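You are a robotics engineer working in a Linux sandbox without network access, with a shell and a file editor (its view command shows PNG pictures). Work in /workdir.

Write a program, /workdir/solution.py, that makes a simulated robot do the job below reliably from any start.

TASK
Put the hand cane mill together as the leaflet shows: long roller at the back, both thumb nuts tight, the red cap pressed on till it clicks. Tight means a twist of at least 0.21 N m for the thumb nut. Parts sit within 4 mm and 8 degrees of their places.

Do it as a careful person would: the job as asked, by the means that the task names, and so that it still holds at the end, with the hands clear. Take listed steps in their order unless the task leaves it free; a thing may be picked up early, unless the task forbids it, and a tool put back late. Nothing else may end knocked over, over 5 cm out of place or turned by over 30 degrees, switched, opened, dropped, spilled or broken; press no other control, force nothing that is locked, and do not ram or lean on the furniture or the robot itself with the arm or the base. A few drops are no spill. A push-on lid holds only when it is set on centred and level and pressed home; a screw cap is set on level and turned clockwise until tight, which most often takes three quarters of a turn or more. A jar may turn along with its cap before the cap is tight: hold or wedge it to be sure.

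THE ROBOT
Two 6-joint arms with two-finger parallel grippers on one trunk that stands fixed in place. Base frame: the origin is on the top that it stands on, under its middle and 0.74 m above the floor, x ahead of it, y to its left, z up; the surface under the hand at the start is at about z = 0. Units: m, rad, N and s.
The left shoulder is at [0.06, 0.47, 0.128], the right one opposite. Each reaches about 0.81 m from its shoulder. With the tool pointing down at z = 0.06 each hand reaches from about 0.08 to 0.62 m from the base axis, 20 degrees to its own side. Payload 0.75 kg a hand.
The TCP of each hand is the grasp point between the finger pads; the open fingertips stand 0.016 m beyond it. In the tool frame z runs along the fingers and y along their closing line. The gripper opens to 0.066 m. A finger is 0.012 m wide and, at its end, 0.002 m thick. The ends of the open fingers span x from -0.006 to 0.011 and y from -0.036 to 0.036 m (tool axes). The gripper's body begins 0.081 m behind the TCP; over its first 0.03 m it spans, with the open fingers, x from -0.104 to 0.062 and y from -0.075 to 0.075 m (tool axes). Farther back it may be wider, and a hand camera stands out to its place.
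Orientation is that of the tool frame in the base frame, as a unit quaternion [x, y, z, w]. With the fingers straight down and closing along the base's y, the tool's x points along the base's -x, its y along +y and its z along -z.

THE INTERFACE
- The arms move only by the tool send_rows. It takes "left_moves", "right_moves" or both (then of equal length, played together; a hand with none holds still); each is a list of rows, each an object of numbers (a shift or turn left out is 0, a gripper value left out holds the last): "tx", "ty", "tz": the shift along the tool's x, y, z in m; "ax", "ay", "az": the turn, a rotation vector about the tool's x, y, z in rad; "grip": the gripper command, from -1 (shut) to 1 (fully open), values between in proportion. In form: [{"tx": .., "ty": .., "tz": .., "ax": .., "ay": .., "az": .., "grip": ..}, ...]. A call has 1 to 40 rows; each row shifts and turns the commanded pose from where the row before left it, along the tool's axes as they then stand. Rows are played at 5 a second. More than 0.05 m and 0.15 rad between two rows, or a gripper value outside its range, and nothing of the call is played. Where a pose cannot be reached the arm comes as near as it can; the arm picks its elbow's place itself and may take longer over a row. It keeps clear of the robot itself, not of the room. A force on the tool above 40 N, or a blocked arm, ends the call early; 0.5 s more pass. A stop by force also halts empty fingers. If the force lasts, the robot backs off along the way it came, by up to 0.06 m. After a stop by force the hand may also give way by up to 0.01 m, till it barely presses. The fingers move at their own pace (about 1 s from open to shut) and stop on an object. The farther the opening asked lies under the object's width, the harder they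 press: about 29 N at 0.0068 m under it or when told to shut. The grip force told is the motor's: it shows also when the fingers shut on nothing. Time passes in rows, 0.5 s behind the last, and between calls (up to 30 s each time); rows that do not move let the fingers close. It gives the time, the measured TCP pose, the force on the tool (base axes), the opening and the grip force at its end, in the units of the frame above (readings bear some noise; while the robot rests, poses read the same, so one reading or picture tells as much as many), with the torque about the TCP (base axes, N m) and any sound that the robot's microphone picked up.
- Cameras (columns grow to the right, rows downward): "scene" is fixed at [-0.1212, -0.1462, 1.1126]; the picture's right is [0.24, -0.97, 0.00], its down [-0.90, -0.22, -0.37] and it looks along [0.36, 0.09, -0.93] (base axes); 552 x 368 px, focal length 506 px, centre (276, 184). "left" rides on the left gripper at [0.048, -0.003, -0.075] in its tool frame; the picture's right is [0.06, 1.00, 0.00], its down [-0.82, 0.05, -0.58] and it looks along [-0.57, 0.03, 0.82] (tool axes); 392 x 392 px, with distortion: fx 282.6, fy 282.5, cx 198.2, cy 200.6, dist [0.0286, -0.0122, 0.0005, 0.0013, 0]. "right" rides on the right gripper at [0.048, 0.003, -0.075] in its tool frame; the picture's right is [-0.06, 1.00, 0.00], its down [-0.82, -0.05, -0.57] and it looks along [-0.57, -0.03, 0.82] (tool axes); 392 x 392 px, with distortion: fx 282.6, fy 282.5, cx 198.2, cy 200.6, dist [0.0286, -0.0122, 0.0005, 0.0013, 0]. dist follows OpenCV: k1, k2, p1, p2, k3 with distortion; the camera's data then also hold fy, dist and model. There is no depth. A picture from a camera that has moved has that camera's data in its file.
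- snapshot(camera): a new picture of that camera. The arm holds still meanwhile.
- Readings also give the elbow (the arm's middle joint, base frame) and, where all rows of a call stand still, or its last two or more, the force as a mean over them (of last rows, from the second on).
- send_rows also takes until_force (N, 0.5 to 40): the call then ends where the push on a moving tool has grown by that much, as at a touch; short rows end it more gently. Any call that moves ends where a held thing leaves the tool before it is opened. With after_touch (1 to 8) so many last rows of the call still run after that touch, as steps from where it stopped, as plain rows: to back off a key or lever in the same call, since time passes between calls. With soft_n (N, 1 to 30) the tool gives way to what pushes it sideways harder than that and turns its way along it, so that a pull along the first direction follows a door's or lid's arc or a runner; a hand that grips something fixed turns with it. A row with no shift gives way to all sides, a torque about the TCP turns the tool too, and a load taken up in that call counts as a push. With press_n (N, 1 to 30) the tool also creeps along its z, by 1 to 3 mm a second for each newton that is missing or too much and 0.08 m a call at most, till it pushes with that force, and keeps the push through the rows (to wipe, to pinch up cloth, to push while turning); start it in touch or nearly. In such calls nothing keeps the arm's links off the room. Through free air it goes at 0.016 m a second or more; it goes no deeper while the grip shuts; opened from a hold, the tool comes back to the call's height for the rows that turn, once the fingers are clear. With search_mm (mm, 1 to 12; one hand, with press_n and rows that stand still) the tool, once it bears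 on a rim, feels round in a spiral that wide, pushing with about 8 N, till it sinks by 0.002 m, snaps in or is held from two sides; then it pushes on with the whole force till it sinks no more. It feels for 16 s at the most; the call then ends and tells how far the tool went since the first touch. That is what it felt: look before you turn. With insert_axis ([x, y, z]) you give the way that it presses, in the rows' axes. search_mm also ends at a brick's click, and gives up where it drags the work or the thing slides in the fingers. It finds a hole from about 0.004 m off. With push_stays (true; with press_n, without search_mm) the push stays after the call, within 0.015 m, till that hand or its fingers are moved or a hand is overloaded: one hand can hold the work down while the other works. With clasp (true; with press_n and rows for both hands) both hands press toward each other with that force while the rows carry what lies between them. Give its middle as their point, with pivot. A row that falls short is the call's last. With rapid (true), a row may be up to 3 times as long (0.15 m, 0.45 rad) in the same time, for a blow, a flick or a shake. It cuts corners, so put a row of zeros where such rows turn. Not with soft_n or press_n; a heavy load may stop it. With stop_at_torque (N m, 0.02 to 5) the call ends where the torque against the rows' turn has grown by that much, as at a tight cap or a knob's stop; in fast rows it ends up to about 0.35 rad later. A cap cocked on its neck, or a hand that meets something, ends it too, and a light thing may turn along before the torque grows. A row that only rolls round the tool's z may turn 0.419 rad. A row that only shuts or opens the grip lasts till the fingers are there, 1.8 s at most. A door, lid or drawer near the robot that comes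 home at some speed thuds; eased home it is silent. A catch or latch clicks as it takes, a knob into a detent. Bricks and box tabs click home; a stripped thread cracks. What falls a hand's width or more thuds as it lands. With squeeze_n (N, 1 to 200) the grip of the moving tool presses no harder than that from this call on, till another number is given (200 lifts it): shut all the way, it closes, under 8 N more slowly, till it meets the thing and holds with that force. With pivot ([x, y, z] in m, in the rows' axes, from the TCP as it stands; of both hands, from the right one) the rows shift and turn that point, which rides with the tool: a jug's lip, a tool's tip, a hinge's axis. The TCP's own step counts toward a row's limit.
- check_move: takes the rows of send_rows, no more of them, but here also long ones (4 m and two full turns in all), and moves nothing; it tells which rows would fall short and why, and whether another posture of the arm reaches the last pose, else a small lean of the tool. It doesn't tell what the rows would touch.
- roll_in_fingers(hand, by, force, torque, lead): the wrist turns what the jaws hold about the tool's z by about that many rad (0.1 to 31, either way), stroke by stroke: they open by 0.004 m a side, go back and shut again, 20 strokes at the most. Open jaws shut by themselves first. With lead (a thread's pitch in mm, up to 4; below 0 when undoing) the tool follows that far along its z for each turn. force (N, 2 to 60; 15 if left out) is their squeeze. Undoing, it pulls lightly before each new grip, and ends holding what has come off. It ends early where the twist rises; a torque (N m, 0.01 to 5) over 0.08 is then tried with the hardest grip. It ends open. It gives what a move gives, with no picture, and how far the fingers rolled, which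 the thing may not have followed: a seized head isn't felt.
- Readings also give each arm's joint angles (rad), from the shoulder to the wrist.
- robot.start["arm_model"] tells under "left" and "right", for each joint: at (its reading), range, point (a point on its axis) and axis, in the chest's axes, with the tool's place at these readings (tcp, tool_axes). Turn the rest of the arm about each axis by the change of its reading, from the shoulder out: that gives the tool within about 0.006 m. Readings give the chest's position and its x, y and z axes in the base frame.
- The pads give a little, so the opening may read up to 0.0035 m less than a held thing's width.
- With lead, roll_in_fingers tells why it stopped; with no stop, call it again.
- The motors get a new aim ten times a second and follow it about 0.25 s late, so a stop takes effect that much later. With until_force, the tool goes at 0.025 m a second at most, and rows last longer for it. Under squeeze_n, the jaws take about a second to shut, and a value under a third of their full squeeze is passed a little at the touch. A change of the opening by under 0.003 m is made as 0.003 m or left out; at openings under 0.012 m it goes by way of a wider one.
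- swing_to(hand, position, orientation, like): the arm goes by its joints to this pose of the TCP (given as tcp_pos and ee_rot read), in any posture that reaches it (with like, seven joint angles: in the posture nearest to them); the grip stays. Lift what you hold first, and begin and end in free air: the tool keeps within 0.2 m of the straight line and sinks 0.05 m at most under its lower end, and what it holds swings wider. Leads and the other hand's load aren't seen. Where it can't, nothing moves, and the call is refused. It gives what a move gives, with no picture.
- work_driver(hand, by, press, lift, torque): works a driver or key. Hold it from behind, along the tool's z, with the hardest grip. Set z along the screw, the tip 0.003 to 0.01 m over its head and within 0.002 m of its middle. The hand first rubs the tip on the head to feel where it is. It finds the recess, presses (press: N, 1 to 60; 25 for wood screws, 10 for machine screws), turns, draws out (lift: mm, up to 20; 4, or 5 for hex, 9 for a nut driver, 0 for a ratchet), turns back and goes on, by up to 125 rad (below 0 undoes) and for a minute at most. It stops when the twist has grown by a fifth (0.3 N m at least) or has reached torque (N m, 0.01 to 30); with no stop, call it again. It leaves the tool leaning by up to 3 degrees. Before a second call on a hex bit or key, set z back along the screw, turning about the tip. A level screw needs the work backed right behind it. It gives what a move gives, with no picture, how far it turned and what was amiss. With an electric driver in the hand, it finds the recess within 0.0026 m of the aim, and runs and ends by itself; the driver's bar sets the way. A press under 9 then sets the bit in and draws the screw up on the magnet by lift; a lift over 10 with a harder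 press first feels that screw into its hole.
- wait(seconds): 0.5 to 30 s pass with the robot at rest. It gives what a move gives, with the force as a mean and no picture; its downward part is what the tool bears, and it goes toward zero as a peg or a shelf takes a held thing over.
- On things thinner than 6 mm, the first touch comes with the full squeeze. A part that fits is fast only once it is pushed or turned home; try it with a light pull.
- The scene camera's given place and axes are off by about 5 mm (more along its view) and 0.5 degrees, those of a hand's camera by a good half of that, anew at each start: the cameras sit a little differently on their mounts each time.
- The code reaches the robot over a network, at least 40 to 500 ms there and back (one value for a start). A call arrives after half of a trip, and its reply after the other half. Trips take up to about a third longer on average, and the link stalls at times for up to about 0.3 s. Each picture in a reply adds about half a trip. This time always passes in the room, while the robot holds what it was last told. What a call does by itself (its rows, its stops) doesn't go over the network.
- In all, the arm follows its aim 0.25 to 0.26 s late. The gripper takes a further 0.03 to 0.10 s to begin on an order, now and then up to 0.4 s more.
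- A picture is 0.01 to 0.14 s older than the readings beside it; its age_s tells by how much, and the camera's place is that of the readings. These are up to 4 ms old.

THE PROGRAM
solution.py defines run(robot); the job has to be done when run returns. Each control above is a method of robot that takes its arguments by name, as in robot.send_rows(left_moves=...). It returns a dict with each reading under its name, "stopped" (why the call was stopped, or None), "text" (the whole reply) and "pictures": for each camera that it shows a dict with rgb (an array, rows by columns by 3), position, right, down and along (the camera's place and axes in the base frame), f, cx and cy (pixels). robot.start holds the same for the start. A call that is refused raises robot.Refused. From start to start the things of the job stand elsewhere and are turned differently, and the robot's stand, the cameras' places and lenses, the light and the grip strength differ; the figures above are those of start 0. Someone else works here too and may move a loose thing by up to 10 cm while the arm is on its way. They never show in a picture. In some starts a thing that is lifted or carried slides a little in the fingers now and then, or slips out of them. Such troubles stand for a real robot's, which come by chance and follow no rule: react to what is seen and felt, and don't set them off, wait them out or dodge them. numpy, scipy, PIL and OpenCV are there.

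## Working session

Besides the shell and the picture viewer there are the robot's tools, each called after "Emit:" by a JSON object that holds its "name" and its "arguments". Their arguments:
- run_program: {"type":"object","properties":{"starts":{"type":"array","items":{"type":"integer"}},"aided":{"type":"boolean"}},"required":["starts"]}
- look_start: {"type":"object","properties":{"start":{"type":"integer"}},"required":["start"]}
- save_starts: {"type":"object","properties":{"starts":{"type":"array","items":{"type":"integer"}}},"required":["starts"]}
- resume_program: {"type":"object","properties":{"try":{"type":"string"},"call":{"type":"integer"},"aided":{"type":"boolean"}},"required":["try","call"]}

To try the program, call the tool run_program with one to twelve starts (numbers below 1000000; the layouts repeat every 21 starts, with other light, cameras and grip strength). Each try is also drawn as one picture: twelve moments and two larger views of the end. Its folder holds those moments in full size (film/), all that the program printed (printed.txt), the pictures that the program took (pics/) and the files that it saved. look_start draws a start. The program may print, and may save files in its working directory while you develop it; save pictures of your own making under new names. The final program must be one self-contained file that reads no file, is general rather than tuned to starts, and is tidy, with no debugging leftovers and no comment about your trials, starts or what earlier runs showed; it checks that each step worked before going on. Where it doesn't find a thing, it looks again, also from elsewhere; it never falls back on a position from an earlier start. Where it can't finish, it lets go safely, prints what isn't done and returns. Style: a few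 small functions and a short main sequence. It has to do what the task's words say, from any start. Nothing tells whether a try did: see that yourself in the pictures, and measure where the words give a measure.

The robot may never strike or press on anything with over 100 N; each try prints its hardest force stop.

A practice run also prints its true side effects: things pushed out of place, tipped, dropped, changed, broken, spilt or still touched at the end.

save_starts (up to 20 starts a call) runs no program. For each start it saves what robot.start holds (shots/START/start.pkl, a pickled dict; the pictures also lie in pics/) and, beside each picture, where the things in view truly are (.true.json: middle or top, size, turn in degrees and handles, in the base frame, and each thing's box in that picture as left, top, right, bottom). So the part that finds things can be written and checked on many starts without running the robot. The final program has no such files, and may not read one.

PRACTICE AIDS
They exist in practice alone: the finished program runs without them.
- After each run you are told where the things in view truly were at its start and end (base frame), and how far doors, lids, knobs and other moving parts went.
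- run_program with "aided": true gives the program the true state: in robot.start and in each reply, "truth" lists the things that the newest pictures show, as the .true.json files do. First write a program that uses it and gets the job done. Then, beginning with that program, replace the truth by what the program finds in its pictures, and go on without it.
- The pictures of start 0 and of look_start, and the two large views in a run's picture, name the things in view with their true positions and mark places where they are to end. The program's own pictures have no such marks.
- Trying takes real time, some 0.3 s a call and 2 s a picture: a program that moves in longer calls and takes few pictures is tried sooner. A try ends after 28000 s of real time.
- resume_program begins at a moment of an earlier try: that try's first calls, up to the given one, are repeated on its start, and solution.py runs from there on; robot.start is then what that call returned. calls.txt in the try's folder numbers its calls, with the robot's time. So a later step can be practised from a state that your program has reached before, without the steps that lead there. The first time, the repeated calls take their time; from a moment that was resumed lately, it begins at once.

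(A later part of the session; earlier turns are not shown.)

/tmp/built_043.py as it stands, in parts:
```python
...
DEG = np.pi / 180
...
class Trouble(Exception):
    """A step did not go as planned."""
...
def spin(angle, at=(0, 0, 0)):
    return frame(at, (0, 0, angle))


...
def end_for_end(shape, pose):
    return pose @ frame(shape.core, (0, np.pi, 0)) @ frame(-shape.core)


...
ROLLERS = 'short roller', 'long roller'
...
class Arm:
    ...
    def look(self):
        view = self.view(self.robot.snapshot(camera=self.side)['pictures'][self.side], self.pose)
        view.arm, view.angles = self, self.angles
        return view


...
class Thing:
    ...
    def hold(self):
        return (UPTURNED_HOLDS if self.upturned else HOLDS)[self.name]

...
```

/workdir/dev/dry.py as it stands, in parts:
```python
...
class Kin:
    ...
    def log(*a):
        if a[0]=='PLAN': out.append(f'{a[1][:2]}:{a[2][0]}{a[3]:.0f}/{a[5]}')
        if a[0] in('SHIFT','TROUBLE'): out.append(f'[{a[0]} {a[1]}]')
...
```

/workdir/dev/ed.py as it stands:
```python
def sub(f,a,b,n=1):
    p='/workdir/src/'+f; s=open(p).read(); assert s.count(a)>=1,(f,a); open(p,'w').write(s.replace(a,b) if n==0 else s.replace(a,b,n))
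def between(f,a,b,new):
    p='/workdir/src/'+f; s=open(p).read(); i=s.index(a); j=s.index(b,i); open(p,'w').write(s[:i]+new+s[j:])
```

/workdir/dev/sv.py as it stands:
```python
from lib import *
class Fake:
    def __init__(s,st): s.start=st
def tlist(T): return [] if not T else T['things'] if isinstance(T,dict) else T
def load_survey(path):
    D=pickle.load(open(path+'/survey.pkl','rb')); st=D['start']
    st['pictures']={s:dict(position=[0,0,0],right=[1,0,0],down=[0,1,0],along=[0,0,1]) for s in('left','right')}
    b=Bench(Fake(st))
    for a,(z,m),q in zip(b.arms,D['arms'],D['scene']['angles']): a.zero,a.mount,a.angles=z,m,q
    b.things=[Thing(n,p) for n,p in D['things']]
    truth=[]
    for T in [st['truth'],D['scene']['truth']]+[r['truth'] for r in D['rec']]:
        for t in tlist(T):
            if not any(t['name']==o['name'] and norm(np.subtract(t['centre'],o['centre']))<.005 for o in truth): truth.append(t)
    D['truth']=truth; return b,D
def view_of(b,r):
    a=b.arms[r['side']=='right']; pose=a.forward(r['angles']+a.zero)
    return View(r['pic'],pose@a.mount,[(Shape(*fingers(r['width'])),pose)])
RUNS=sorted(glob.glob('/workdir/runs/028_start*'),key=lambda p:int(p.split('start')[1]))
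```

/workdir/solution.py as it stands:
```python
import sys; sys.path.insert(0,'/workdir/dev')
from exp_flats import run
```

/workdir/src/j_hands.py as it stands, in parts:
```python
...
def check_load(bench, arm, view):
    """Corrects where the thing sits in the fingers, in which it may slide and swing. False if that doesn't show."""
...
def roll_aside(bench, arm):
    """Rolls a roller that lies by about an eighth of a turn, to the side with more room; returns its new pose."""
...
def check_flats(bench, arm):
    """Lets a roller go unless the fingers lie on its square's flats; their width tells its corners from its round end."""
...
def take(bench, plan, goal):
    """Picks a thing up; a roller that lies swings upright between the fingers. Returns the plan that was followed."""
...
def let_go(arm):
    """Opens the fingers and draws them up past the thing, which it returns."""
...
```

```bash
cd /workdir; ls src dev; diff -r /tmp/src_043 src | head -300
```

```text
dev:
M.pkl
__pycache__
allcal.py
an1.py
an10.py
an11.py
an12.py
an13.py
an14.py
an15.py
an2.py
an20.py
an21.py
an22.py
an23.py
an3.py
an30.py
an4.py
an40.py
an41.py
an42.py
an43.py
an5.py
an6.py
an7.py
an8.py
an9.py
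base.py
br.py
build.py
capcal.py
chk.pkl
cl.py
cmp.py
d.sh
dims.py
dry.py
dry2.py
dry3.py
dry4.py
dry5.py
e2.py
ed.py
exp_bush.py
exp_flats.py
exp_nut.py
exp_plate.py
fing.pkl
footcal.py
footcal2.py
footcal3.py
fr.py
grips.py
jt.py
jt2.py
kin.py
l.sh
lay.py
lib.py
lib_old.py
lying.pkl
m1.py
m2.py
m3.py
meas.py
mont.py
piv.py
piv2.py
piv3.py
piv4.py
plantest.py
plot.py
proto.py
proto2.py
rec.py
resume.txt
s.sh
s2_bush.pkl
s2_cal.pkl
s2_plate.pkl
s2_roll.pkl
s2_spacer.pkl
sq.py
steps.txt
stiff.py
stub.sh
studs.py
sv.py
t1.py
t10.py
t11.py
t12.py
t13.py
t14.py
t15.py
t16.py
t17.py
t18.py
t19.py
t2.py
t20.py
t21.py
t22.py
t23.py
t3.py
t30.py
t4.py
t40.py
t41.py
t42.py
t43.py
t44.py
t45.py
t5.py
t6.py
t7.py
t8.py
t9.py
tt.py
vis.py

src:
a_geometry.py
b_shapes.py
c_parts.py
d_vision.py
e_arm.py
f_bench.py
g_finding.py
h_explore.py
i_plan.py
j_hands.py
k_job.py
diff -r /tmp/src_043/c_parts.py src/c_parts.py
58c58,59
<     'unexplored': Shape(box((-100, 800), (-800, 800), (0, 135)), box((540, 800), (-800, 800), (135, 600))),
---
>     'unexplored table': Shape(box((-100, 800), (-800, 800), (0, 135))),
>     'unexplored back': Shape(box((540, 800), (-800, 800), (135, 600))),
diff -r /tmp/src_043/h_explore.py src/h_explore.py
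14c14
<     """Keeps the hands above anything that may stand on the table."""
---
>     """Keeps the hands above anything that may stand on the table, and off its back till the leaflet has been found there."""
17,18c17,18
<     slab = Thing('unexplored', frame())
<     bench.things.append(slab)
---
>     zones = [Thing('unexplored table', frame())] + [Thing('unexplored back', frame())] * bench.missing('leaflet')
>     bench.things += zones
22c22
<         bench.things.remove(slab)
---
>         bench.things = [thing for thing in bench.things if thing not in zones]
diff -r /tmp/src_043/j_hands.py src/j_hands.py
21a22,36
> def outlook(bench, arm, goal, shape, pose, enough):
>     """The tool's pose, level with a goal and as near to it as can be, from which enough points of a shape's outline show."""
>     back, obstacles = unit(goal[:3, 0] * [1, 1, 0]), bench.obstacles(arm)
> 
>     def merit(stop):
>         if stop is not goal and not (arm.reaches(stop, 0.03) and clearance(arm.bodies(arm.solve(stop)), obstacles) > 8):
>             return -np.inf
>         view = arm.view(bench.robot.start['pictures'][arm.side], stop)
>         load = [(arm.held.shape, stop @ arm.grasp)] if arm.held else []
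>         return min(enough, len(view.edges(shape, pose, load)[0])) - norm(stop - goal)
> 
>     shifts = [*np.outer((-70, -40, 40, 70, 100, 130), back), *np.outer((-70, -45, 45, 70), np.cross(back, (0, 0, 1)))]
>     return max([goal] + [frame(shift) @ goal for shift in shifts], key=merit)
> 
> 
103c118
<         before = thing.pose
---
>         before, over = thing.pose, above(thing.pose @ plan.grip, 50)
106c121,123
<         bench.travel(arm, above(thing.pose @ plan.grip, 50))
---
>         stop = outlook(bench, arm, over, thing.shape, thing.pose, 140) if thing.swings else over
>         log('OUTLOOK', (stop - over)[:2, 3])
>         bench.travel(arm, stop)
108a126,127
>             if stop is not over:
>                 bench.travel(arm, above(thing.pose @ plan.grip, 50))
146a166,192
> def roll_aside(bench, arm):
>     """Rolls a roller that lies by about an eighth of a turn, to the side with more room; returns its new pose."""
>     thing, start, obstacles = arm.held, arm.pose, bench.standing() + FIXTURES
>     across = unit(np.cross(thing.pose[:3, 2], (0, 0, 1)))
> 
>     def room(shift):
>         movers = [(thing.shape, above(shift @ thing.pose, 10)), (hand(OPEN // 2), shift @ start)]
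>         return clearance(movers, obstacles) if arm.reaches(shift @ start) else -np.inf
> 
>     arm.grip(opening(thing, 6.5))
>     arm.move(max(frame(20 * across), frame(-20 * across), key=room) @ start, 2, free=False)
>     arm.grip(0)
>     return frame((arm.pose - start)[:3, 3] @ across * across) @ thing.pose
> 
> 
> def check_flats(bench, arm):
>     """Lets a roller go unless the fingers lie on its square's flats; their width tells its corners from its round end."""
>     thing, excess = arm.held, arm.width - arm.held.hold.width
>     log('FLATS', arm.width)
>     if not -2 < excess < 1:
>         pose = (thing.pose @ spin(45 * DEG) if not thing.lying else roll_aside(bench, arm) if 0 < excess < 3.7
>                 else end_for_end(thing.shape, thing.pose))
>         let_go(arm)
>         thing.pose, thing.known = pose, True
>         raise Trouble('the fingers are not on the flats of the roller')
> 
> 
151a198,199
>     if thing.name in ROLLERS:
>         check_flats(bench, arm)
159,160d206
<     if thing.name in ROLLERS and arm.width > thing.hold.width + 1:
<         raise Trouble('the fingers hold the roller by its corners')
diff -r /tmp/src_043/k_job.py src/k_job.py
174,187d173
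< def outlook(bench, arm, goal):
<     """The pose, level with a goal and as near to it as can be, from which the mill shows well past the load."""
<     back, mill, obstacles = unit(goal[:3, 0] * [1, 1, 0]), bench.mill(), bench.obstacles(arm)
< 
<     def merit(pose):
<         if pose is not goal and not (arm.reaches(pose, 0.03) and clearance(arm.bodies(arm.solve(pose)), obstacles) > 8):
<             return -np.inf
<         view = arm.view(bench.robot.start['pictures'][arm.side], pose)
<         return min(250, len(view.edges(mill, bench.foot.pose, [(arm.held.shape, pose @ arm.grasp)])[0])) - norm(pose - goal)
< 
<     shifts = [*np.outer((-70, -40, 40, 70, 100, 130), back), *np.outer((-70, -45, 45, 70), np.cross(back, (0, 0, 1)))]
<     return max([goal] + [frame(shift) @ goal for shift in shifts], key=merit)
< 
< 
191c177
<     stop = outlook(bench, arm, goal)
---
>     stop = outlook(bench, arm, goal, bench.mill(), bench.foot.pose, 250)
232c218
<     for _ in range(len(step.spots) + 7):
---
>     for _ in range(len(step.spots) + 10):
```

```bash
cd /workdir; cat src/j_hands*.py
```

```text
# ---------------------------------------------------------------- looking closely

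def square_hole(top):
    return Shape(rod((13, 0), (13, top), cue=UNSEEN), rod((1, 0), (1, 1)), marks=[(square(10.5, top), DARK)])


def square_end(top):
    corners = [(np.array([corner, corner * [1, 1, 0] + [0, 0, 88]]), ANY) for corner in square(10, top - 1)]
    return Shape(Solid(np.r_[square(9.9, 87), square(9.9, top - 1), square(8, top)]), marks=[(square(9, top), ANY), *corners])


# The turns to try, as step and end in degrees: first for a part's outline, then for its square alone.
UNSURE_TURNS = {'plate': (180, 360), 'gear': (10, 30), 'drive gear': (10, 30)}
SQUARES = {'gear': (square_hole(15), 30), 'drive gear': (square_hole(24), 30),
           'short roller': (square_end(104), 5), 'long roller': (square_end(128.5), 5)}
SLIDES = np.array([nudge((x, 0, z, 0, swing * DEG, 0)) for x in range(-5, 6) for z in np.arange(-4.5, 17, 1.5)
                   for swing in np.arange(-6, 6.1, 1.5)])


def outlook(bench, arm, goal, shape, pose, enough):
    """The tool's pose, level with a goal and as near to it as can be, from which enough points of a shape's outline show."""
    back, obstacles = unit(goal[:3, 0] * [1, 1, 0]), bench.obstacles(arm)

    def merit(stop):
        if stop is not goal and not (arm.reaches(stop, 0.03) and clearance(arm.bodies(arm.solve(stop)), obstacles) > 8):
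            return -np.inf
        view = arm.view(bench.robot.start['pictures'][arm.side], stop)
        load = [(arm.held.shape, stop @ arm.grasp)] if arm.held else []
        return min(enough, len(view.edges(shape, pose, load)[0])) - norm(stop - goal)

    shifts = [*np.outer((-70, -40, 40, 70, 100, 130), back), *np.outer((-70, -45, 45, 70), np.cross(back, (0, 0, 1)))]
    return max([goal] + [frame(shift) @ goal for shift in shifts], key=merit)


def sight(bench, arm, thing, span, sigma):
    """Corrects a loose thing's pose from a new picture; the first one also settles which way it is turned."""
    view, screens, unsure = arm.look(), bench.standing(thing), not (thing.known or thing.swings)
    guesses = turns(thing.pose, *UNSURE_TURNS[thing.name]) if unsure and thing.name in UNSURE_TURNS else [thing.pose]
    found = max((refit(view, thing.shape, guess, span, sigma, screens) for guess in guesses), key=lambda found: found.quality)
    log('SIGHT', thing.name, round(found.quality, 2), found.count, found.pose[:3, 3] - thing.pose[:3, 3])
    if found.quality < (0.3 if thing.name in ROLLERS else 0.36):
        thing.give_up()
    thing.pose, thing.known = found.pose, True
    if unsure and thing.name in SQUARES:
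        shape, step = SQUARES[thing.name]
        log('SQUARE', np.array([evidence([view], shape, pose, screens) for pose in turns(thing.pose, step, 90)]).round(1))
        thing.pose = max(turns(thing.pose, step, 90), key=lambda pose: evidence([view], shape, pose, screens))


def check_load(bench, arm, view):
    """Corrects where the thing sits in the fingers, in which it may slide and swing. False if that doesn't show."""
    thing, pad, screens = arm.held, arm.pose @ frame(PAD), bench.standing()
    if not arm.holding:
        raise Trouble('the %s left the fingers' % thing.name)

    def refine(guess, swing=0):
        start = pad @ frame(turn=(0, swing * DEG, 0)) @ inv(pad) @ guess
        return fit([view], thing.shape, guess, (1.2, .3, 1.2, .01, .1 if arm.bumped else .03, .03), pad, start, (4, 3, 2, 2), screens)

    def merit(other):
        change = gap(pad, other.pose @ inv(found.pose) @ pad)
        return other.quality - 0.003 * norm(change[:3]) - 0.005 * min(30, norm(change[3:]) / DEG)

    found = refine(arm.pose @ arm.first_grasp)
    if arm.bumped:
        other = max((refine(arm.pose @ arm.first_grasp, swing) for swing in (-7, 7)), key=merit)
        found = other if other.quality > found.quality + 0.03 else found
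    for good, swings in ((0.6, range(-26, 27, 13)), (0.45, range(-91, 92, 13))):
        if found.quality < good:
            hinges = [pad @ frame(turn=(0, swing * DEG, 0)) for swing in swings]
            other = max((refine(guess) for hinge in hinges for guess in search(
                view, thing.shape, hinge @ inv(pad) @ arm.load, hinge @ SLIDES @ inv(hinge), 3, screens)), key=merit)
            log('  alt', round(found.quality, 2), round(other.quality, 2), gap(pad, other.pose @ inv(found.pose) @ pad) / UNITS)
            if merit(other) > found.quality + 0.06:
                found, arm.first_grasp = other, inv(arm.pose) @ other.pose
    log('LOAD', thing.name, round(found.quality, 2), gap(pad, found.pose @ inv(arm.load) @ pad) / UNITS, round(arm.width, 1))
    arm.grasp = inv(arm.pose) @ found.pose
    return found.quality > 0.38


def check_mill(bench, arm, view, span):
    """Corrects where the mill stands, if enough of it shows."""
    screens = [(thing.shape, arm.load if thing is arm.held else thing.pose) for thing in bench.things
               if not thing.fitted and thing is not bench.foot]
    found = refit(view, bench.mill(), bench.foot.pose, span, (2, 2, 1.5, .008, .008, .008), screens)
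    log('MILL', round(found.quality, 2), found.count, gap(bench.foot.pose, found.pose) / UNITS)
    if found.count > 80:
        if found.quality < 0.3:
            bench.foot.give_up()
        bench.move_mill(found.pose)


def astray(arm, seat):
    """How far the load is from a seat, along the base's axes."""
    return (arm.load - seat)[:3, 3]


def watch(bench, arm, place, span=10):
    """Looks at the load and at the mill, and tells how far the load is from its place."""
    view = arm.look()
    check_mill(bench, arm, view, span)
    shown, end = check_load(bench, arm, view), bench.foot.pose @ place @ inv(arm.grasp)
    log('SEEN', gap(bench.foot.pose @ place, arm.load) / UNITS)
    if not (shown and arm.reaches(end) and clearance(arm.bodies(arm.solve(end))[:3], bench.standing() + FIXTURES) > -2):
        raise Trouble('the %s has shifted too far in the fingers' % arm.held.name)
    return astray(arm, bench.foot.pose @ place)


# ---------------------------------------------------------------- taking

def approach(bench, plan, goal):
    """Brings an open hand over the thing, and plans anew if that turns out to stand otherwise than was thought."""
    for _ in range(4):
        arm, thing = plan.arm, plan.thing
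        log('PLAN', thing.name, arm.side, round(plan.cost, 1), 'lean', round(180 - tilt_of(plan.grasp) / DEG), thing.middle)
        before, over = thing.pose, above(thing.pose @ plan.grip, 50)
        bench.park(bench.other(arm))
        arm.grip(opening(thing, 34))
        stop = outlook(bench, arm, over, thing.shape, thing.pose, 140) if thing.swings else over
        log('OUTLOOK', (stop - over)[:2, 3])
        bench.travel(arm, stop)
        sight(bench, arm, thing, 25, (6, 6, 1.5, .012, .012, .1))
        if norm(thing.pose[:3, 3] - before[:3, 3]) < 10 and norm(gap(before, thing.pose)[3:]) < 5 * DEG:
            if stop is not over:
                bench.travel(arm, above(thing.pose @ plan.grip, 50))
            return plan
        plan = plan_move(bench, thing, goal)
        if not plan.arm:
            break
    raise Trouble('no way to take the %s to its place' % thing.name)


def close_on(bench, plan):
    """Lowers the fingers round the thing, checking where it is on the way, and shuts them."""
    arm, thing = plan.arm, plan.thing
    arm.grip(opening(thing, 14))
    clear = min(40, thing.top - apply(thing.pose @ plan.grip, PAD)[2] + 11)
    for height, pace, sigma in ((clear, 10, 2), (0, 4, 1)):
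        arm.move(above(thing.pose @ plan.grip, height), pace)
        sight(bench, arm, thing, 8, (sigma, sigma, 1.2, .007, .007, .04))
    for tries_left in (2, 1, 0):
        miss = gap(frame(PAD), inv(arm.pose) @ thing.pose @ plan.grip @ frame(PAD))
        if norm(miss[:3]) < 1.3 or not tries_left:
            break
        arm.move(thing.pose @ plan.grip, 2)
    log('miss', miss / UNITS)
    if norm(miss[:3]) > 4.5:
        raise Trouble('the fingers do not get round the %s' % thing.name)
    miss *= [1, 0, 1, 0, 1, not thing.hold.flats]
    arm.held, arm.grasp = thing, frame(PAD) @ nudge(miss) @ frame(-PAD) @ plan.grasp
    arm.first_grasp, arm.bumped = arm.grasp, False
    arm.grip(0)


def lift_clear(bench, arm):
    """Raises the hand straight up till its load is well free of everything, or as far as it can go."""
    free = next((rise for rise in range(0, 150, 10)
                 if clearance([(arm.held.shape, above(arm.load, rise))], bench.standing()) > 0), 0)
    goal = next(filter(arm.reaches, (above(arm.pose, rise) for rise in range(free + 35, 0, -5))), None)
    if goal is not None:
        arm.move(goal, 6, free=False)


def roll_aside(bench, arm):
    """Rolls a roller that lies by about an eighth of a turn, to the side with more room; returns its new pose."""
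    thing, start, obstacles = arm.held, arm.pose, bench.standing() + FIXTURES
    across = unit(np.cross(thing.pose[:3, 2], (0, 0, 1)))

    def room(shift):
        movers = [(thing.shape, above(shift @ thing.pose, 10)), (hand(OPEN // 2), shift @ start)]
        return clearance(movers, obstacles) if arm.reaches(shift @ start) else -np.inf

    arm.grip(opening(thing, 6.5))
    arm.move(max(frame(20 * across), frame(-20 * across), key=room) @ start, 2, free=False)
    arm.grip(0)
    return frame((arm.pose - start)[:3, 3] @ across * across) @ thing.pose


def check_flats(bench, arm):
    """Lets a roller go unless the fingers lie on its square's flats; their width tells its corners from its round end."""
    thing, excess = arm.held, arm.width - arm.held.hold.width
    log('FLATS', arm.width)
    if not -2 < excess < 1:
        pose = (thing.pose @ spin(45 * DEG) if not thing.lying else roll_aside(bench, arm) if 0 < excess < 3.7
                else end_for_end(thing.shape, thing.pose))
        let_go(arm)
        thing.pose, thing.known = pose, True
        raise Trouble('the fingers are not on the flats of the roller')


def take(bench, plan, goal):
    """Picks a thing up; a roller that lies swings upright between the fingers. Returns the plan that was followed."""
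    plan = approach(bench, plan, goal)
    arm, thing = plan.arm, plan.thing
    close_on(bench, plan)
    if thing.name in ROLLERS:
        check_flats(bench, arm)
    if thing.swings:
        arc = [hinged(thing, plan.grasp, part) for part in np.linspace(0, 1, 10)]
        arm.grip(0, newtons=6)
        arm.follow([angles for a, b in zip(arc, arc[1:]) for angles in arm.line(b, a)], 5, free=False)
        arm.grip(0)
    lift_clear(bench, arm)
    check_load(bench, arm, arm.look())
    return plan


# ---------------------------------------------------------------- placing

STIRS = 1.2, 1.8, 2.4, 3
PECKS = np.r_[np.zeros((2, 2)), circle(1.5, 0, sides=4)[[0, 2, 1, 3], :2]]


def steered(arm, shift, turn):
    """The tool's pose once the wrist alone, whose joints stick least, has shifted the load sideways and turned it."""
    wrist = apply(arm.pose, -LINKS[5])
    x, y, z = arm.load[:3, 3] - wrist
    return frame(wrist, ((turn * x - shift[1]) / z, (shift[0] + turn * y) / z, turn)) @ frame(-wrist) @ arm.pose


def hover(arm, pose):
    """Brings the load to a pose from a little over it, so that the joints are set for going on down."""
    goal = pose @ inv(arm.grasp)
    arm.follow(arm.line(above(goal, 2.5)) + arm.line(goal, above(goal, 2.5)), 3, not arm.bumped)


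def sink(arm, seat, step, steer):
    """Lowers the load by a step, steering it over the seat if asked to. Tells by how much it fell short."""
    miss = astray(arm, seat)[:2]
    goal = steered(arm, -0.7 * miss * (norm(miss) > 0.6), 0.7 * yaw_of(seat @ inv(arm.load))) if steer else arm.pose
    arm.creep([above(goal, -step)], 3)
    return (arm.pose - goal)[2, 3] + step


def stir(arm, radius):
    """Moves the load round a small circle, twisting it to and fro."""
    ring, twist = circle(radius, 0, sides=8)[:, :2], min(0.03, 0.6 / arm.held.shape.radius) * 2 / radius
    arm.creep([steered(arm, (x, y), twist * x * y) for x, y in (*ring, ring[0], (0, 0))], 1.3)
    arm.bumped = True


def lower(arm, seat, ledges, depth, end=-6, mouth=np.inf):
    """Lowers the load to a height over its seat; False if it comes to stand before that.

    Down to the mouth it is steered. Near ledges and under depth it goes in short steps; over depth it is stirred where it catches.
    """
    lag, ease, stirs, caught = 0, np.inf, 0, np.inf
    while (height := astray(arm, seat)[2]) > end:
        log('  at', astray(arm, seat), 'F', arm.force, 'strain', round(arm.force[2] - ease + lag, 1), round(lag, 1), true_of(arm))
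        if arm.force[2] - ease + lag < (5.5 if height > depth else 9):
            step = np.clip(height - max([depth] + [ledge + 2.5 for ledge in ledges if ledge < height + 3.5]), 1.1, 8)
            lag = max(0, lag + sink(arm, seat, step, height > mouth - 1.5))
            if ease == np.inf or step > 3 and lag < 2:
                lag, ease = 0, arm.force[2]
            continue
        stirs, caught = stirs * (height > caught - 3), height
        if height < depth or stirs == len(STIRS):
            return False
        stir(arm, STIRS[stirs])
        log('  stirred', STIRS[stirs])
        lag, stirs = 0, stirs + 1
    return True


def insert(bench, arm, place, ledges, depth=4):
    """Works the load down to within depth of its place on the foot, or till it clicks; the last ledge is the mouth."""
    at, clicks = np.array([0, 0, ledges[0]]), arm.clicks
    for aside in PECKS:
        aimed, guided = frame((*aside, 0)) @ place, at[2] + 9 < ledges[-1]
        hover(arm, frame(at * [guided, guided, 1] + [0, 0, 7]) @ bench.foot.pose @ aimed)
        if lower(arm, bench.foot.pose @ aimed, ledges, depth, ledges[-1] + 4, ledges[-1]):
            watch(bench, arm, place)
            lower(arm, bench.foot.pose @ aimed, ledges, depth, mouth=ledges[-1])
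        at = watch(bench, arm, place)
        log('PECK', arm.held.name, aside, 'IN' if at[2] < depth else 'stuck', at, true_of(arm))
        if at[2] < depth or arm.clicks > clicks:
            return
    raise Trouble('the %s does not go in' % arm.held.name)


def let_go(arm):
    """Opens the fingers and draws them up past the thing, which it returns."""
    thing, pose = arm.held, arm.load
    arm.grip(opening(thing, 8))
    thing.pose, thing.known, arm.held = pose, False, None
    arm.move(above(arm.pose, min(45, thing.top - arm.lowest + 15)), 5, free=False)
    return thing


def set_down(bench, arm, seat):
    """Puts the load on the table."""
    bench.travel(arm, above(seat, 16) @ inv(arm.grasp))
    check_load(bench, arm, arm.look())
    arm.move(above(seat, 9) @ inv(arm.grasp), 3)
    lower(arm, seat, [], 12, mouth=3)
    thing = let_go(arm)
    sight(bench, arm, thing, 15, (3, 3, 2, .02, .02, .05))


def put_aside(bench, arm):
    """Sets the load down on the free spot that is easiest to get to: upright if it can, else as it hangs."""
    lift_clear(bench, arm)
    check_load(bench, arm, arm.look())
    thing, obstacles, spots = arm.held, bench.standing() + FIXTURES, free_spots(bench, arm.held)[:20]
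    for attitude in (np.eye(4), arm.load):
        seats = [resting(thing.shape, spin(turn * DEG) @ attitude, spot) for spot in spots for turn in range(0, 360, 30)]
        plan = cheapest(Plan(effort(arm, [above(seat, 7) @ inv(arm.grasp)], 40, opening(thing, 8), obstacles), seat=seat)
                        for seat in roomy(bench, thing, seats))
        if plan.cost < np.inf:
            bench.park(bench.other(arm))
            return set_down(bench, arm, plan.seat)
    raise Trouble('no room to put the %s down' % thing.name)


def shift(bench, thing, goal):
    """Moves a loose thing to a goal on the table."""
    log('SHIFT', thing.name, thing.middle)
    plan = plan_move(bench, thing, goal)
    if not plan.arm:
        raise Trouble('no way to move the %s' % thing.name)
    plan = take(bench, plan, goal)
    set_down(bench, plan.arm, plan.seat)


def make_room(bench, thing):
    """Moves the neighbour that is most in the way of taking a thing, if there is one; True if so."""
    neighbours = [other for other in bench.loose() if other is not thing and norm(other.middle - thing.middle) < 150]
    costs = [cheapest(takings(bench, thing, other)).cost for other in neighbours]
    if not neighbours or min(costs) + 6 >= cheapest(takings(bench, thing)).cost:
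        return False
    neighbour = neighbours[np.argmin(costs)]
    shift(bench, neighbour, on_table(bench, [spot for spot in free_spots(bench, neighbour) if norm(spot - thing.middle) > 130][:6]))
    return True


def hand_over(bench, thing, goal, limit):
    """Stands a thing where it is easier to take on, or first lays it down where it can be stood up; True if it can."""
    spots = free_spots(bench, thing)
    stop = stopover(bench, thing, [on_table(bench, [spot]) for spot in spots[:12]], goal, limit - 3)
    if not stop and limit == np.inf and (thing.upturned or thing.lying and not thing.swings):
        stops = [on_its_side(bench, spot, turn * DEG) for spot in spots[:5] for turn in range(0, 360, 45)]
        stop = stopover(bench, thing, stops, on_table(bench, spots[:3]), limit)
    if stop:
        shift(bench, thing, stop)
    return bool(stop)


def fetch(bench, things, goal):
    """Takes the handiest of some things, after moving it or a neighbour if that is needed. Returns the plan."""
    for _ in range(5):
        plan = cheapest(plan_move(bench, thing, goal) for thing in things)
        if plan.cost < 20 or not (make_room(bench, plan.thing) or hand_over(bench, plan.thing, goal, plan.cost)):
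            if plan.arm:
                return take(bench, plan, goal)
            break
    plan.thing.lost = True
    raise Trouble('no way to take the %s to its place' % plan.thing.name)
```

```bash
cd /workdir; sed -n 140,165p /tmp/src_043/j_hands.py; sed -n 150,270p src/k_job.py; cat dev/ed.py; cat dev/build.py
```

```text
    free = next((rise for rise in range(0, 150, 10)
                 if clearance([(arm.held.shape, above(arm.load, rise))], bench.standing()) > 0), 0)
    goal = next(filter(arm.reaches, (above(arm.pose, rise) for rise in range(free + 35, 0, -5))), None)
    if goal is not None:
        arm.move(goal, 6, free=False)


def take(bench, plan, goal):
    """Picks a thing up; a roller that lies swings upright between the fingers. Returns the plan that was followed."""
    plan = approach(bench, plan, goal)
    arm, thing = plan.arm, plan.thing
    close_on(bench, plan)
    if thing.swings:
        arc = [hinged(thing, plan.grasp, part) for part in np.linspace(0, 1, 10)]
        arm.grip(0, newtons=6)
        arm.follow([angles for a, b in zip(arc, arc[1:]) for angles in arm.line(b, a)], 5, free=False)
        arm.grip(0)
    lift_clear(bench, arm)
    check_load(bench, arm, arm.look())
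    if thing.name in ROLLERS and arm.width > thing.hold.width + 1:
        raise Trouble('the fingers hold the roller by its corners')
    return plan


# ---------------------------------------------------------------- placing

         Step('crank', BEARINGS[:1], 133.7, [27.3, 15.8], [0]),
         Step('cap', BEARINGS[:1], 150, [12.5], put=press_on)]


def fitted_at(bench, names, place):
    """The part with one of the names that has been put on the foot over or under a place, if any."""
    return next((thing for thing in bench.things if thing.fitted and thing.name in names
                 and norm((inv(bench.foot.pose) @ thing.pose - place)[:2, 3]) < 10), None)


def empty_places(bench, step):
    places = [frame((*spot, step.height)) for spot in step.spots]
    return [place for place in places if not fitted_at(bench, [step.name], place)]


def seats_for(bench, step, thing):
    """The poses that a thing may take on the mill; a gear's square hole has to match its roller's square."""
    for place in empty_places(bench, step):
        base = bench.foot.pose @ place
        for seat in [base @ spin(turn * DEG) for turn in step.turns] if step.turns else upright(thing, base):
            if step.name != 'gear' or abs(wrap(yaw_of(inv(fitted_at(bench, ROLLERS, place).pose) @ seat), np.pi / 2)) < 15 * DEG:
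                yield seat


def carry_over(bench, arm, place, rise):
    """Brings the load over its place, by way of a pose from which the mill shows if it doesn't from there."""
    goal = above(bench.foot.pose @ place, rise) @ inv(arm.grasp)
    stop = outlook(bench, arm, goal, bench.mill(), bench.foot.pose, 250)
    if stop is not goal:
        log('OUTLOOK', (stop - goal)[:2, 3])
        bench.travel(arm, stop)
        watch(bench, arm, place, 20)
    bench.travel(arm, above(bench.foot.pose @ place, rise) @ inv(arm.grasp))
    watch(bench, arm, place, 20)


def fit_part(bench, step):
    """Puts one part of a step on the mill; one that is on the foot but not in its place comes first."""
    things = bench.loose(step.name)
    amiss = [thing for thing in things if bench.foot.shape.distance(apply(inv(bench.foot.pose), [thing.middle]) * [1, 1, 0])[0] < 5]
    plan = fetch(bench, amiss or things, Goal(partial(seats_for, bench, step), step.ledges[0] + 15, step.put is screw_on))
    arm, place = plan.arm, inv(bench.foot.pose) @ plan.seat
    carry_over(bench, arm, place, step.ledges[0] + 12)
    thing = step.put(bench, arm, place, step.ledges)
    thing.pose, thing.fitted = bench.foot.pose @ place, True


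def recover(bench):
    """Finds what has been lost, and empties the hands."""
    for arm in bench.arms:
        if arm.held:
            arm.grip(0)
        if arm.held and not arm.holding:
            arm.held.pose, arm.held.lost = frame(arm.load[:3, 3] * [1, 1, 0]), True
            arm.held = None
            bench.lift(arm, 165)
            arm.grip(OPEN)
    for thing in [thing for thing in bench.things if thing.lost]:
        look_again(bench, thing)
    for arm in bench.arms:
        if arm.held:
            put_aside(bench, arm)


def carry_out(bench, step):
    """Puts all parts of a step on the mill; after trouble it starts afresh, and rather in another posture."""
    for arm in bench.arms:
        arm.mishaps.clear()
    for _ in range(len(step.spots) + 10):
        try:
            recover(bench)
            log('=====', step.name, checkpoint(bench))
            fit_part(bench, step)
        except (Trouble, bench.robot.Refused) as trouble:
            print('Trouble with the %s: %s.' % (step.name, trouble))
            log('TROUBLE', trouble)
            for arm in bench.arms:
                arm.mishaps.append(arm.pose)
        if not empty_places(bench, step):
            return
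    raise Lost('the %s is not in its place' % step.name)


def release(arm):
    """Lowers the load till it stands on whatever is under it, and lets it go."""
    seat = resting(arm.held.shape, arm.load, apply(arm.load, arm.held.shape.core) * [1, 1, 0])
    with suppress(Trouble):
        lower(arm, seat, [], np.inf)
    let_go(arm)


def withdraw(bench):
    """Sets down what a hand still holds, and takes both hands clear."""
    for arm in bench.arms:
        for action in (partial(put_aside, bench), release):
            with suppress(Trouble, bench.robot.Refused):
                if arm.held:
                    action(arm)
    for arm in bench.arms:
        with suppress(Trouble, bench.robot.Refused):
            bench.park(arm)


def run(robot):
    bench, steps = Bench(robot), list(STEPS)
    try:
        explore(bench)
        while steps:
            carry_out(bench, steps[0])
            steps.pop(0)
        print('The mill is put together.')
    except (Lost, Trouble, robot.Refused) as trouble:
        print('Stopped: %s. Not done: %s.' % (trouble, ', '.join(step.name for step in steps)))
    withdraw(bench)
def sub(f,a,b,n=1):
    p='/workdir/src/'+f; s=open(p).read(); assert s.count(a)>=1,(f,a); open(p,'w').write(s.replace(a,b) if n==0 else s.replace(a,b,n))
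def between(f,a,b,new):
    p='/workdir/src/'+f; s=open(p).read(); i=s.index(a); j=s.index(b,i); open(p,'w').write(s[:i]+new+s[j:])
import glob,re,ast
s='\n'.join(open(f).read().rstrip('\n')+'\n' for f in sorted(glob.glob('/workdir/src/[a-z]_*.py')))
s=re.sub(r'(?m)^ *log\(.*\n','',s)
s=re.sub(r'\n{4,}','\n\n\n',s)
ast.parse(s)
assert not re.search(r'\b(UNITS|tr|checkpoint|log)\b',s.replace('np.log','')),'leftover'
open('/workdir/solution.py','w').write(s); print(len(s.split('\n')),'lines')
```

```bash
cd /workdir/dev; export OMP_NUM_THREADS=1 OPENBLAS_NUM_THREADS=1; python3 - <<'EOF'
from ed import *
between('j_hands.py','def roll_aside(','def take(','''def check_square(arm):
    """Lets a roller go if the fingers' width tells that it stands turned otherwise, or lies the other way round."""
    thing, excess = arm.held, arm.width - arm.held.hold.width
    log('FLATS', arm.width)
    if not -2 < excess < (3.7 if thing.lying else 1):
        pose = end_for_end(thing.shape, thing.pose) if thing.lying else thing.pose @ spin(45 * DEG)
        let_go(arm)
        thing.pose, thing.known = pose, True
        raise Trouble('the fingers are not on the flats of the roller')


''')
sub('j_hands.py','        check_flats(bench, arm)\n','        check_square(arm)\n')
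sub('j_hands.py','''    check_load(bench, arm, arm.look())
    return plan
''','''    check_load(bench, arm, arm.look())
    if thing.name in ROLLERS and arm.width > thing.hold.width + 1:
        raise Trouble('the fingers hold the roller by its corners')
    return plan
''')
EOF
cd /workdir; python3 dev/build.py; python3 -m py_compile solution.py; python3 -m pyflakes solution.py 2>/dev/null; grep -n "log(" solution.py; diff /tmp/built_043.py solution.py; cd dev; time python3 dry.py 0 | tail -20
```

```text
2014 lines
437:            soft = np.log(self.softened(0.8) + 0.06)
458:        soft = np.log(self.softened(1.3) + 0.03)
307c307,308
<     'unexplored': Shape(box((-100, 800), (-800, 800), (0, 135)), box((540, 800), (-800, 800), (135, 600))),
---
>     'unexplored table': Shape(box((-100, 800), (-800, 800), (0, 135))),
>     'unexplored back': Shape(box((540, 800), (-800, 800), (135, 600))),
1132c1133
<     """Keeps the hands above anything that may stand on the table."""
---
>     """Keeps the hands above anything that may stand on the table, and off its back till the leaflet has been found there."""
1135,1136c1136,1137
<     slab = Thing('unexplored', frame())
<     bench.things.append(slab)
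---
>     zones = [Thing('unexplored table', frame())] + [Thing('unexplored back', frame())] * bench.missing('leaflet')
>     bench.things += zones
1140c1141
<         bench.things.remove(slab)
---
>         bench.things = [thing for thing in bench.things if thing not in zones]
1448a1450,1464
> def outlook(bench, arm, goal, shape, pose, enough):
>     """The tool's pose, level with a goal and as near to it as can be, from which enough points of a shape's outline show."""
>     back, obstacles = unit(goal[:3, 0] * [1, 1, 0]), bench.obstacles(arm)
> 
>     def merit(stop):
>         if stop is not goal and not (arm.reaches(stop, 0.03) and clearance(arm.bodies(arm.solve(stop)), obstacles) > 8):
>             return -np.inf
>         view = arm.view(bench.robot.start['pictures'][arm.side], stop)
>         load = [(arm.held.shape, stop @ arm.grasp)] if arm.held else []
>         return min(enough, len(view.edges(shape, pose, load)[0])) - norm(stop - goal)
> 
>     shifts = [*np.outer((-70, -40, 40, 70, 100, 130), back), *np.outer((-70, -45, 45, 70), np.cross(back, (0, 0, 1)))]
>     return max([goal] + [frame(shift) @ goal for shift in shifts], key=merit)
> 
> 
1523c1539
<         before = thing.pose
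---
>         before, over = thing.pose, above(thing.pose @ plan.grip, 50)
1526c1542,1543
<         bench.travel(arm, above(thing.pose @ plan.grip, 50))
---
>         stop = outlook(bench, arm, over, thing.shape, thing.pose, 140) if thing.swings else over
>         bench.travel(arm, stop)
1528a1546,1547
>             if stop is not over:
>                 bench.travel(arm, above(thing.pose @ plan.grip, 50))
1565a1585,1594
> def check_square(arm):
>     """Lets a roller go if the fingers' width tells that it stands turned otherwise, or lies the other way round."""
>     thing, excess = arm.held, arm.width - arm.held.hold.width
>     if not -2 < excess < (3.7 if thing.lying else 1):
>         pose = end_for_end(thing.shape, thing.pose) if thing.lying else thing.pose @ spin(45 * DEG)
>         let_go(arm)
>         thing.pose, thing.known = pose, True
>         raise Trouble('the fingers are not on the flats of the roller')
> 
> 
1570a1600,1601
>     if thing.name in ROLLERS:
>         check_square(arm)
1896,1909d1926
< def outlook(bench, arm, goal):
<     """The pose, level with a goal and as near to it as can be, from which the mill shows well past the load."""
<     back, mill, obstacles = unit(goal[:3, 0] * [1, 1, 0]), bench.mill(), bench.obstacles(arm)
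< 
<     def merit(pose):
<         if pose is not goal and not (arm.reaches(pose, 0.03) and clearance(arm.bodies(arm.solve(pose)), obstacles) > 8):
<             return -np.inf
<         view = arm.view(bench.robot.start['pictures'][arm.side], pose)
<         return min(250, len(view.edges(mill, bench.foot.pose, [(arm.held.shape, pose @ arm.grasp)])[0])) - norm(pose - goal)
< 
<     shifts = [*np.outer((-70, -40, 40, 70, 100, 130), back), *np.outer((-70, -45, 45, 70), np.cross(back, (0, 0, 1)))]
<     return max([goal] + [frame(shift) @ goal for shift in shifts], key=merit)
< 
< 
1913c1930
<     stop = outlook(bench, arm, goal)
---
>     stop = outlook(bench, arm, goal, bench.mill(), bench.foot.pose, 250)
1953c1970
<     for _ in range(len(step.spots) + 7):
---
>     for _ in range(len(step.spots) + 10):Traceback (most recent call last):
  File "/workdir/dev/dry.py", line 44, in <module>
    for i in map(int,sys.argv[1:]): dry(i)
                                    ~~~^^^
  File "/workdir/dev/dry.py", line 38, in dry
    for st in STEPS: lib.screw_on=put if st.name=="nut" else None; lib.carry_out(b,st._replace(put=put))
                                                                   ~~~~~~~~~~~~~^^^^^^^^^^^^^^^^^^^^^^^^
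  File "/workdir/src/k_job.py", line 222, in carry_out
    fit_part(bench, step)
    ~~~~~~~~^^^^^^^^^^^^^
  File "/workdir/src/k_job.py", line 192, in fit_part
    carry_over(bench, arm, place, step.ledges[0] + 12)
    ~~~~~~~~~~^^^^^^^^^^^^^^^^^^^^^^^^^^^^^^^^^^^^^^^^
  File "/workdir/src/k_job.py", line 177, in carry_over
    stop = outlook(bench, arm, goal, bench.mill(), bench.foot.pose, 250)
TypeError: dry.<locals>.<lambda>() takes 3 positional arguments but 6 were given

real	0m2.047s
user	0m1.238s
sys	0m0.197s
```

```bash
cd /workdir/dev; export OMP_NUM_THREADS=1 OPENBLAS_NUM_THREADS=1; grep -n "outlook" dry.py; sed -i 's/lib.outlook *= *lambda \([a-z]*\), *\([a-z]*\), *\([a-z]*\):/lib.outlook=lambda \1,\2,\3,*_:/' dry.py; grep -n "outlook" dry.py; time python3 dry.py 0 | tail -20; cp /workdir/solution.py /tmp/built_047.py; rm -rf /tmp/src_047; cp -r /workdir/src /tmp/src_047
```

```text
27:    lib.outlook=lambda b,a,g:g; lib.lower=lambda arm,seat,*a,**k: arm.move(seat@inv(arm.grasp))
27:    lib.outlook=lambda b,a,g,*_:g; lib.lower=lambda arm,seat,*a,**k: arm.move(seat@inv(arm.grasp))
Trouble with the short roller: the fingers are not on the flats of the roller.
Trouble with the short roller: the fingers are not on the flats of the roller.
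Trouble with the short roller: the fingers are not on the flats of the roller.
Trouble with the short roller: the fingers are not on the flats of the roller.
Trouble with the short roller: the fingers are not on the flats of the roller.
Trouble with the short roller: the fingers are not on the flats of the roller.
Trouble with the short roller: the fingers are not on the flats of the roller.
Trouble with the short roller: the fingers are not on the flats of the roller.
Trouble with the short roller: the fingers are not on the flats of the roller.
Trouble with the short roller: the fingers are not on the flats of the roller.
Trouble with the short roller: the fingers are not on the flats of the roller.
Trouble with the short roller: the fingers are not on the flats of the roller.
start0 cu:r14/36 bu:r11/0 bu:r12/12 bu:l16/24 sh:l8/24 [TROUBLE the fingers are not on the flats of the roller] sh:l8/24 [TROUBLE the fingers are not on the flats of the roller] sh:l9/24 [TROUBLE the fingers are not on the flats of the roller] sh:l9/24 [TROUBLE the fingers are not on the flats of the roller] sh:l9/24 [TROUBLE the fingers are not on the flats of the roller] sh:l9/24 [TROUBLE the fingers are not on the flats of the roller] sh:l9/24 [TROUBLE the fingers are not on the flats of the roller] sh:l9/24 [TROUBLE the fingers are not on the flats of the roller] sh:l9/24 [TROUBLE the fingers are not on the flats of the roller] sh:l10/24 [TROUBLE the fingers are not on the flats of the roller] sh:l9/24 [TROUBLE the fingers are not on the flats of the roller] sh:l10/24 [TROUBLE the fingers are not on the flats of the roller] FAILED the short roller is not in its place 10
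real	0m10.311s
user	0m10.130s
sys	0m0.116s
```

```bash
cd /workdir/dev; export OMP_NUM_THREADS=1 OPENBLAS_NUM_THREADS=1; grep -n "width" dry.py | cut -c1-220; sed -i 's/^    lib.outlook=lambda/    lib.check_square=lambda arm:None; lib.outlook=lambda/' dry.py; time python3 dry.py 0 7 | tail -20; cmp /workdir/solution.py /tmp/built_047.py && echo same
```

```text
23:    def grip(self,w,newtons=200): self.width=max(w,self.held.hold.width-2) if self.held else w
start0 cu:r14/36 bu:r11/0 bu:r12/12 bu:l16/24 sh:l8/24 [SHIFT gear] ge:r6/0 sh:r9/24 lo:l11/36 sp:r6/0 sp:l6/12 pl:r8/0 nu:r7/0 R5.5 [SHIFT nut] nu:r10/12 nu:r10/0 R5.5 dr:r5/0 ge:r8/0 ge:r9/0 cr:r6/0 ca:l16/36 P0/0.5s 21
start13 cu:r12/24 bu:r10/0 bu:r15/24 bu:l16/36 sh:r7/24 sh:l11/45 lo:l10/36 sp:r4/0 sp:r11/36 pl:r8/0 [SHIFT nut] nu:r12/12 nu:r7/0 R5.5 [SHIFT nut] nu:r12/36 nu:r7/0 R5.5 dr:r5/0 ge:r8/0 ge:r9/0 cr:r7/0 ca:l16/36 P0/0.5s 23
same
real	0m45.124s
user	0m44.648s
sys	0m0.222s
```

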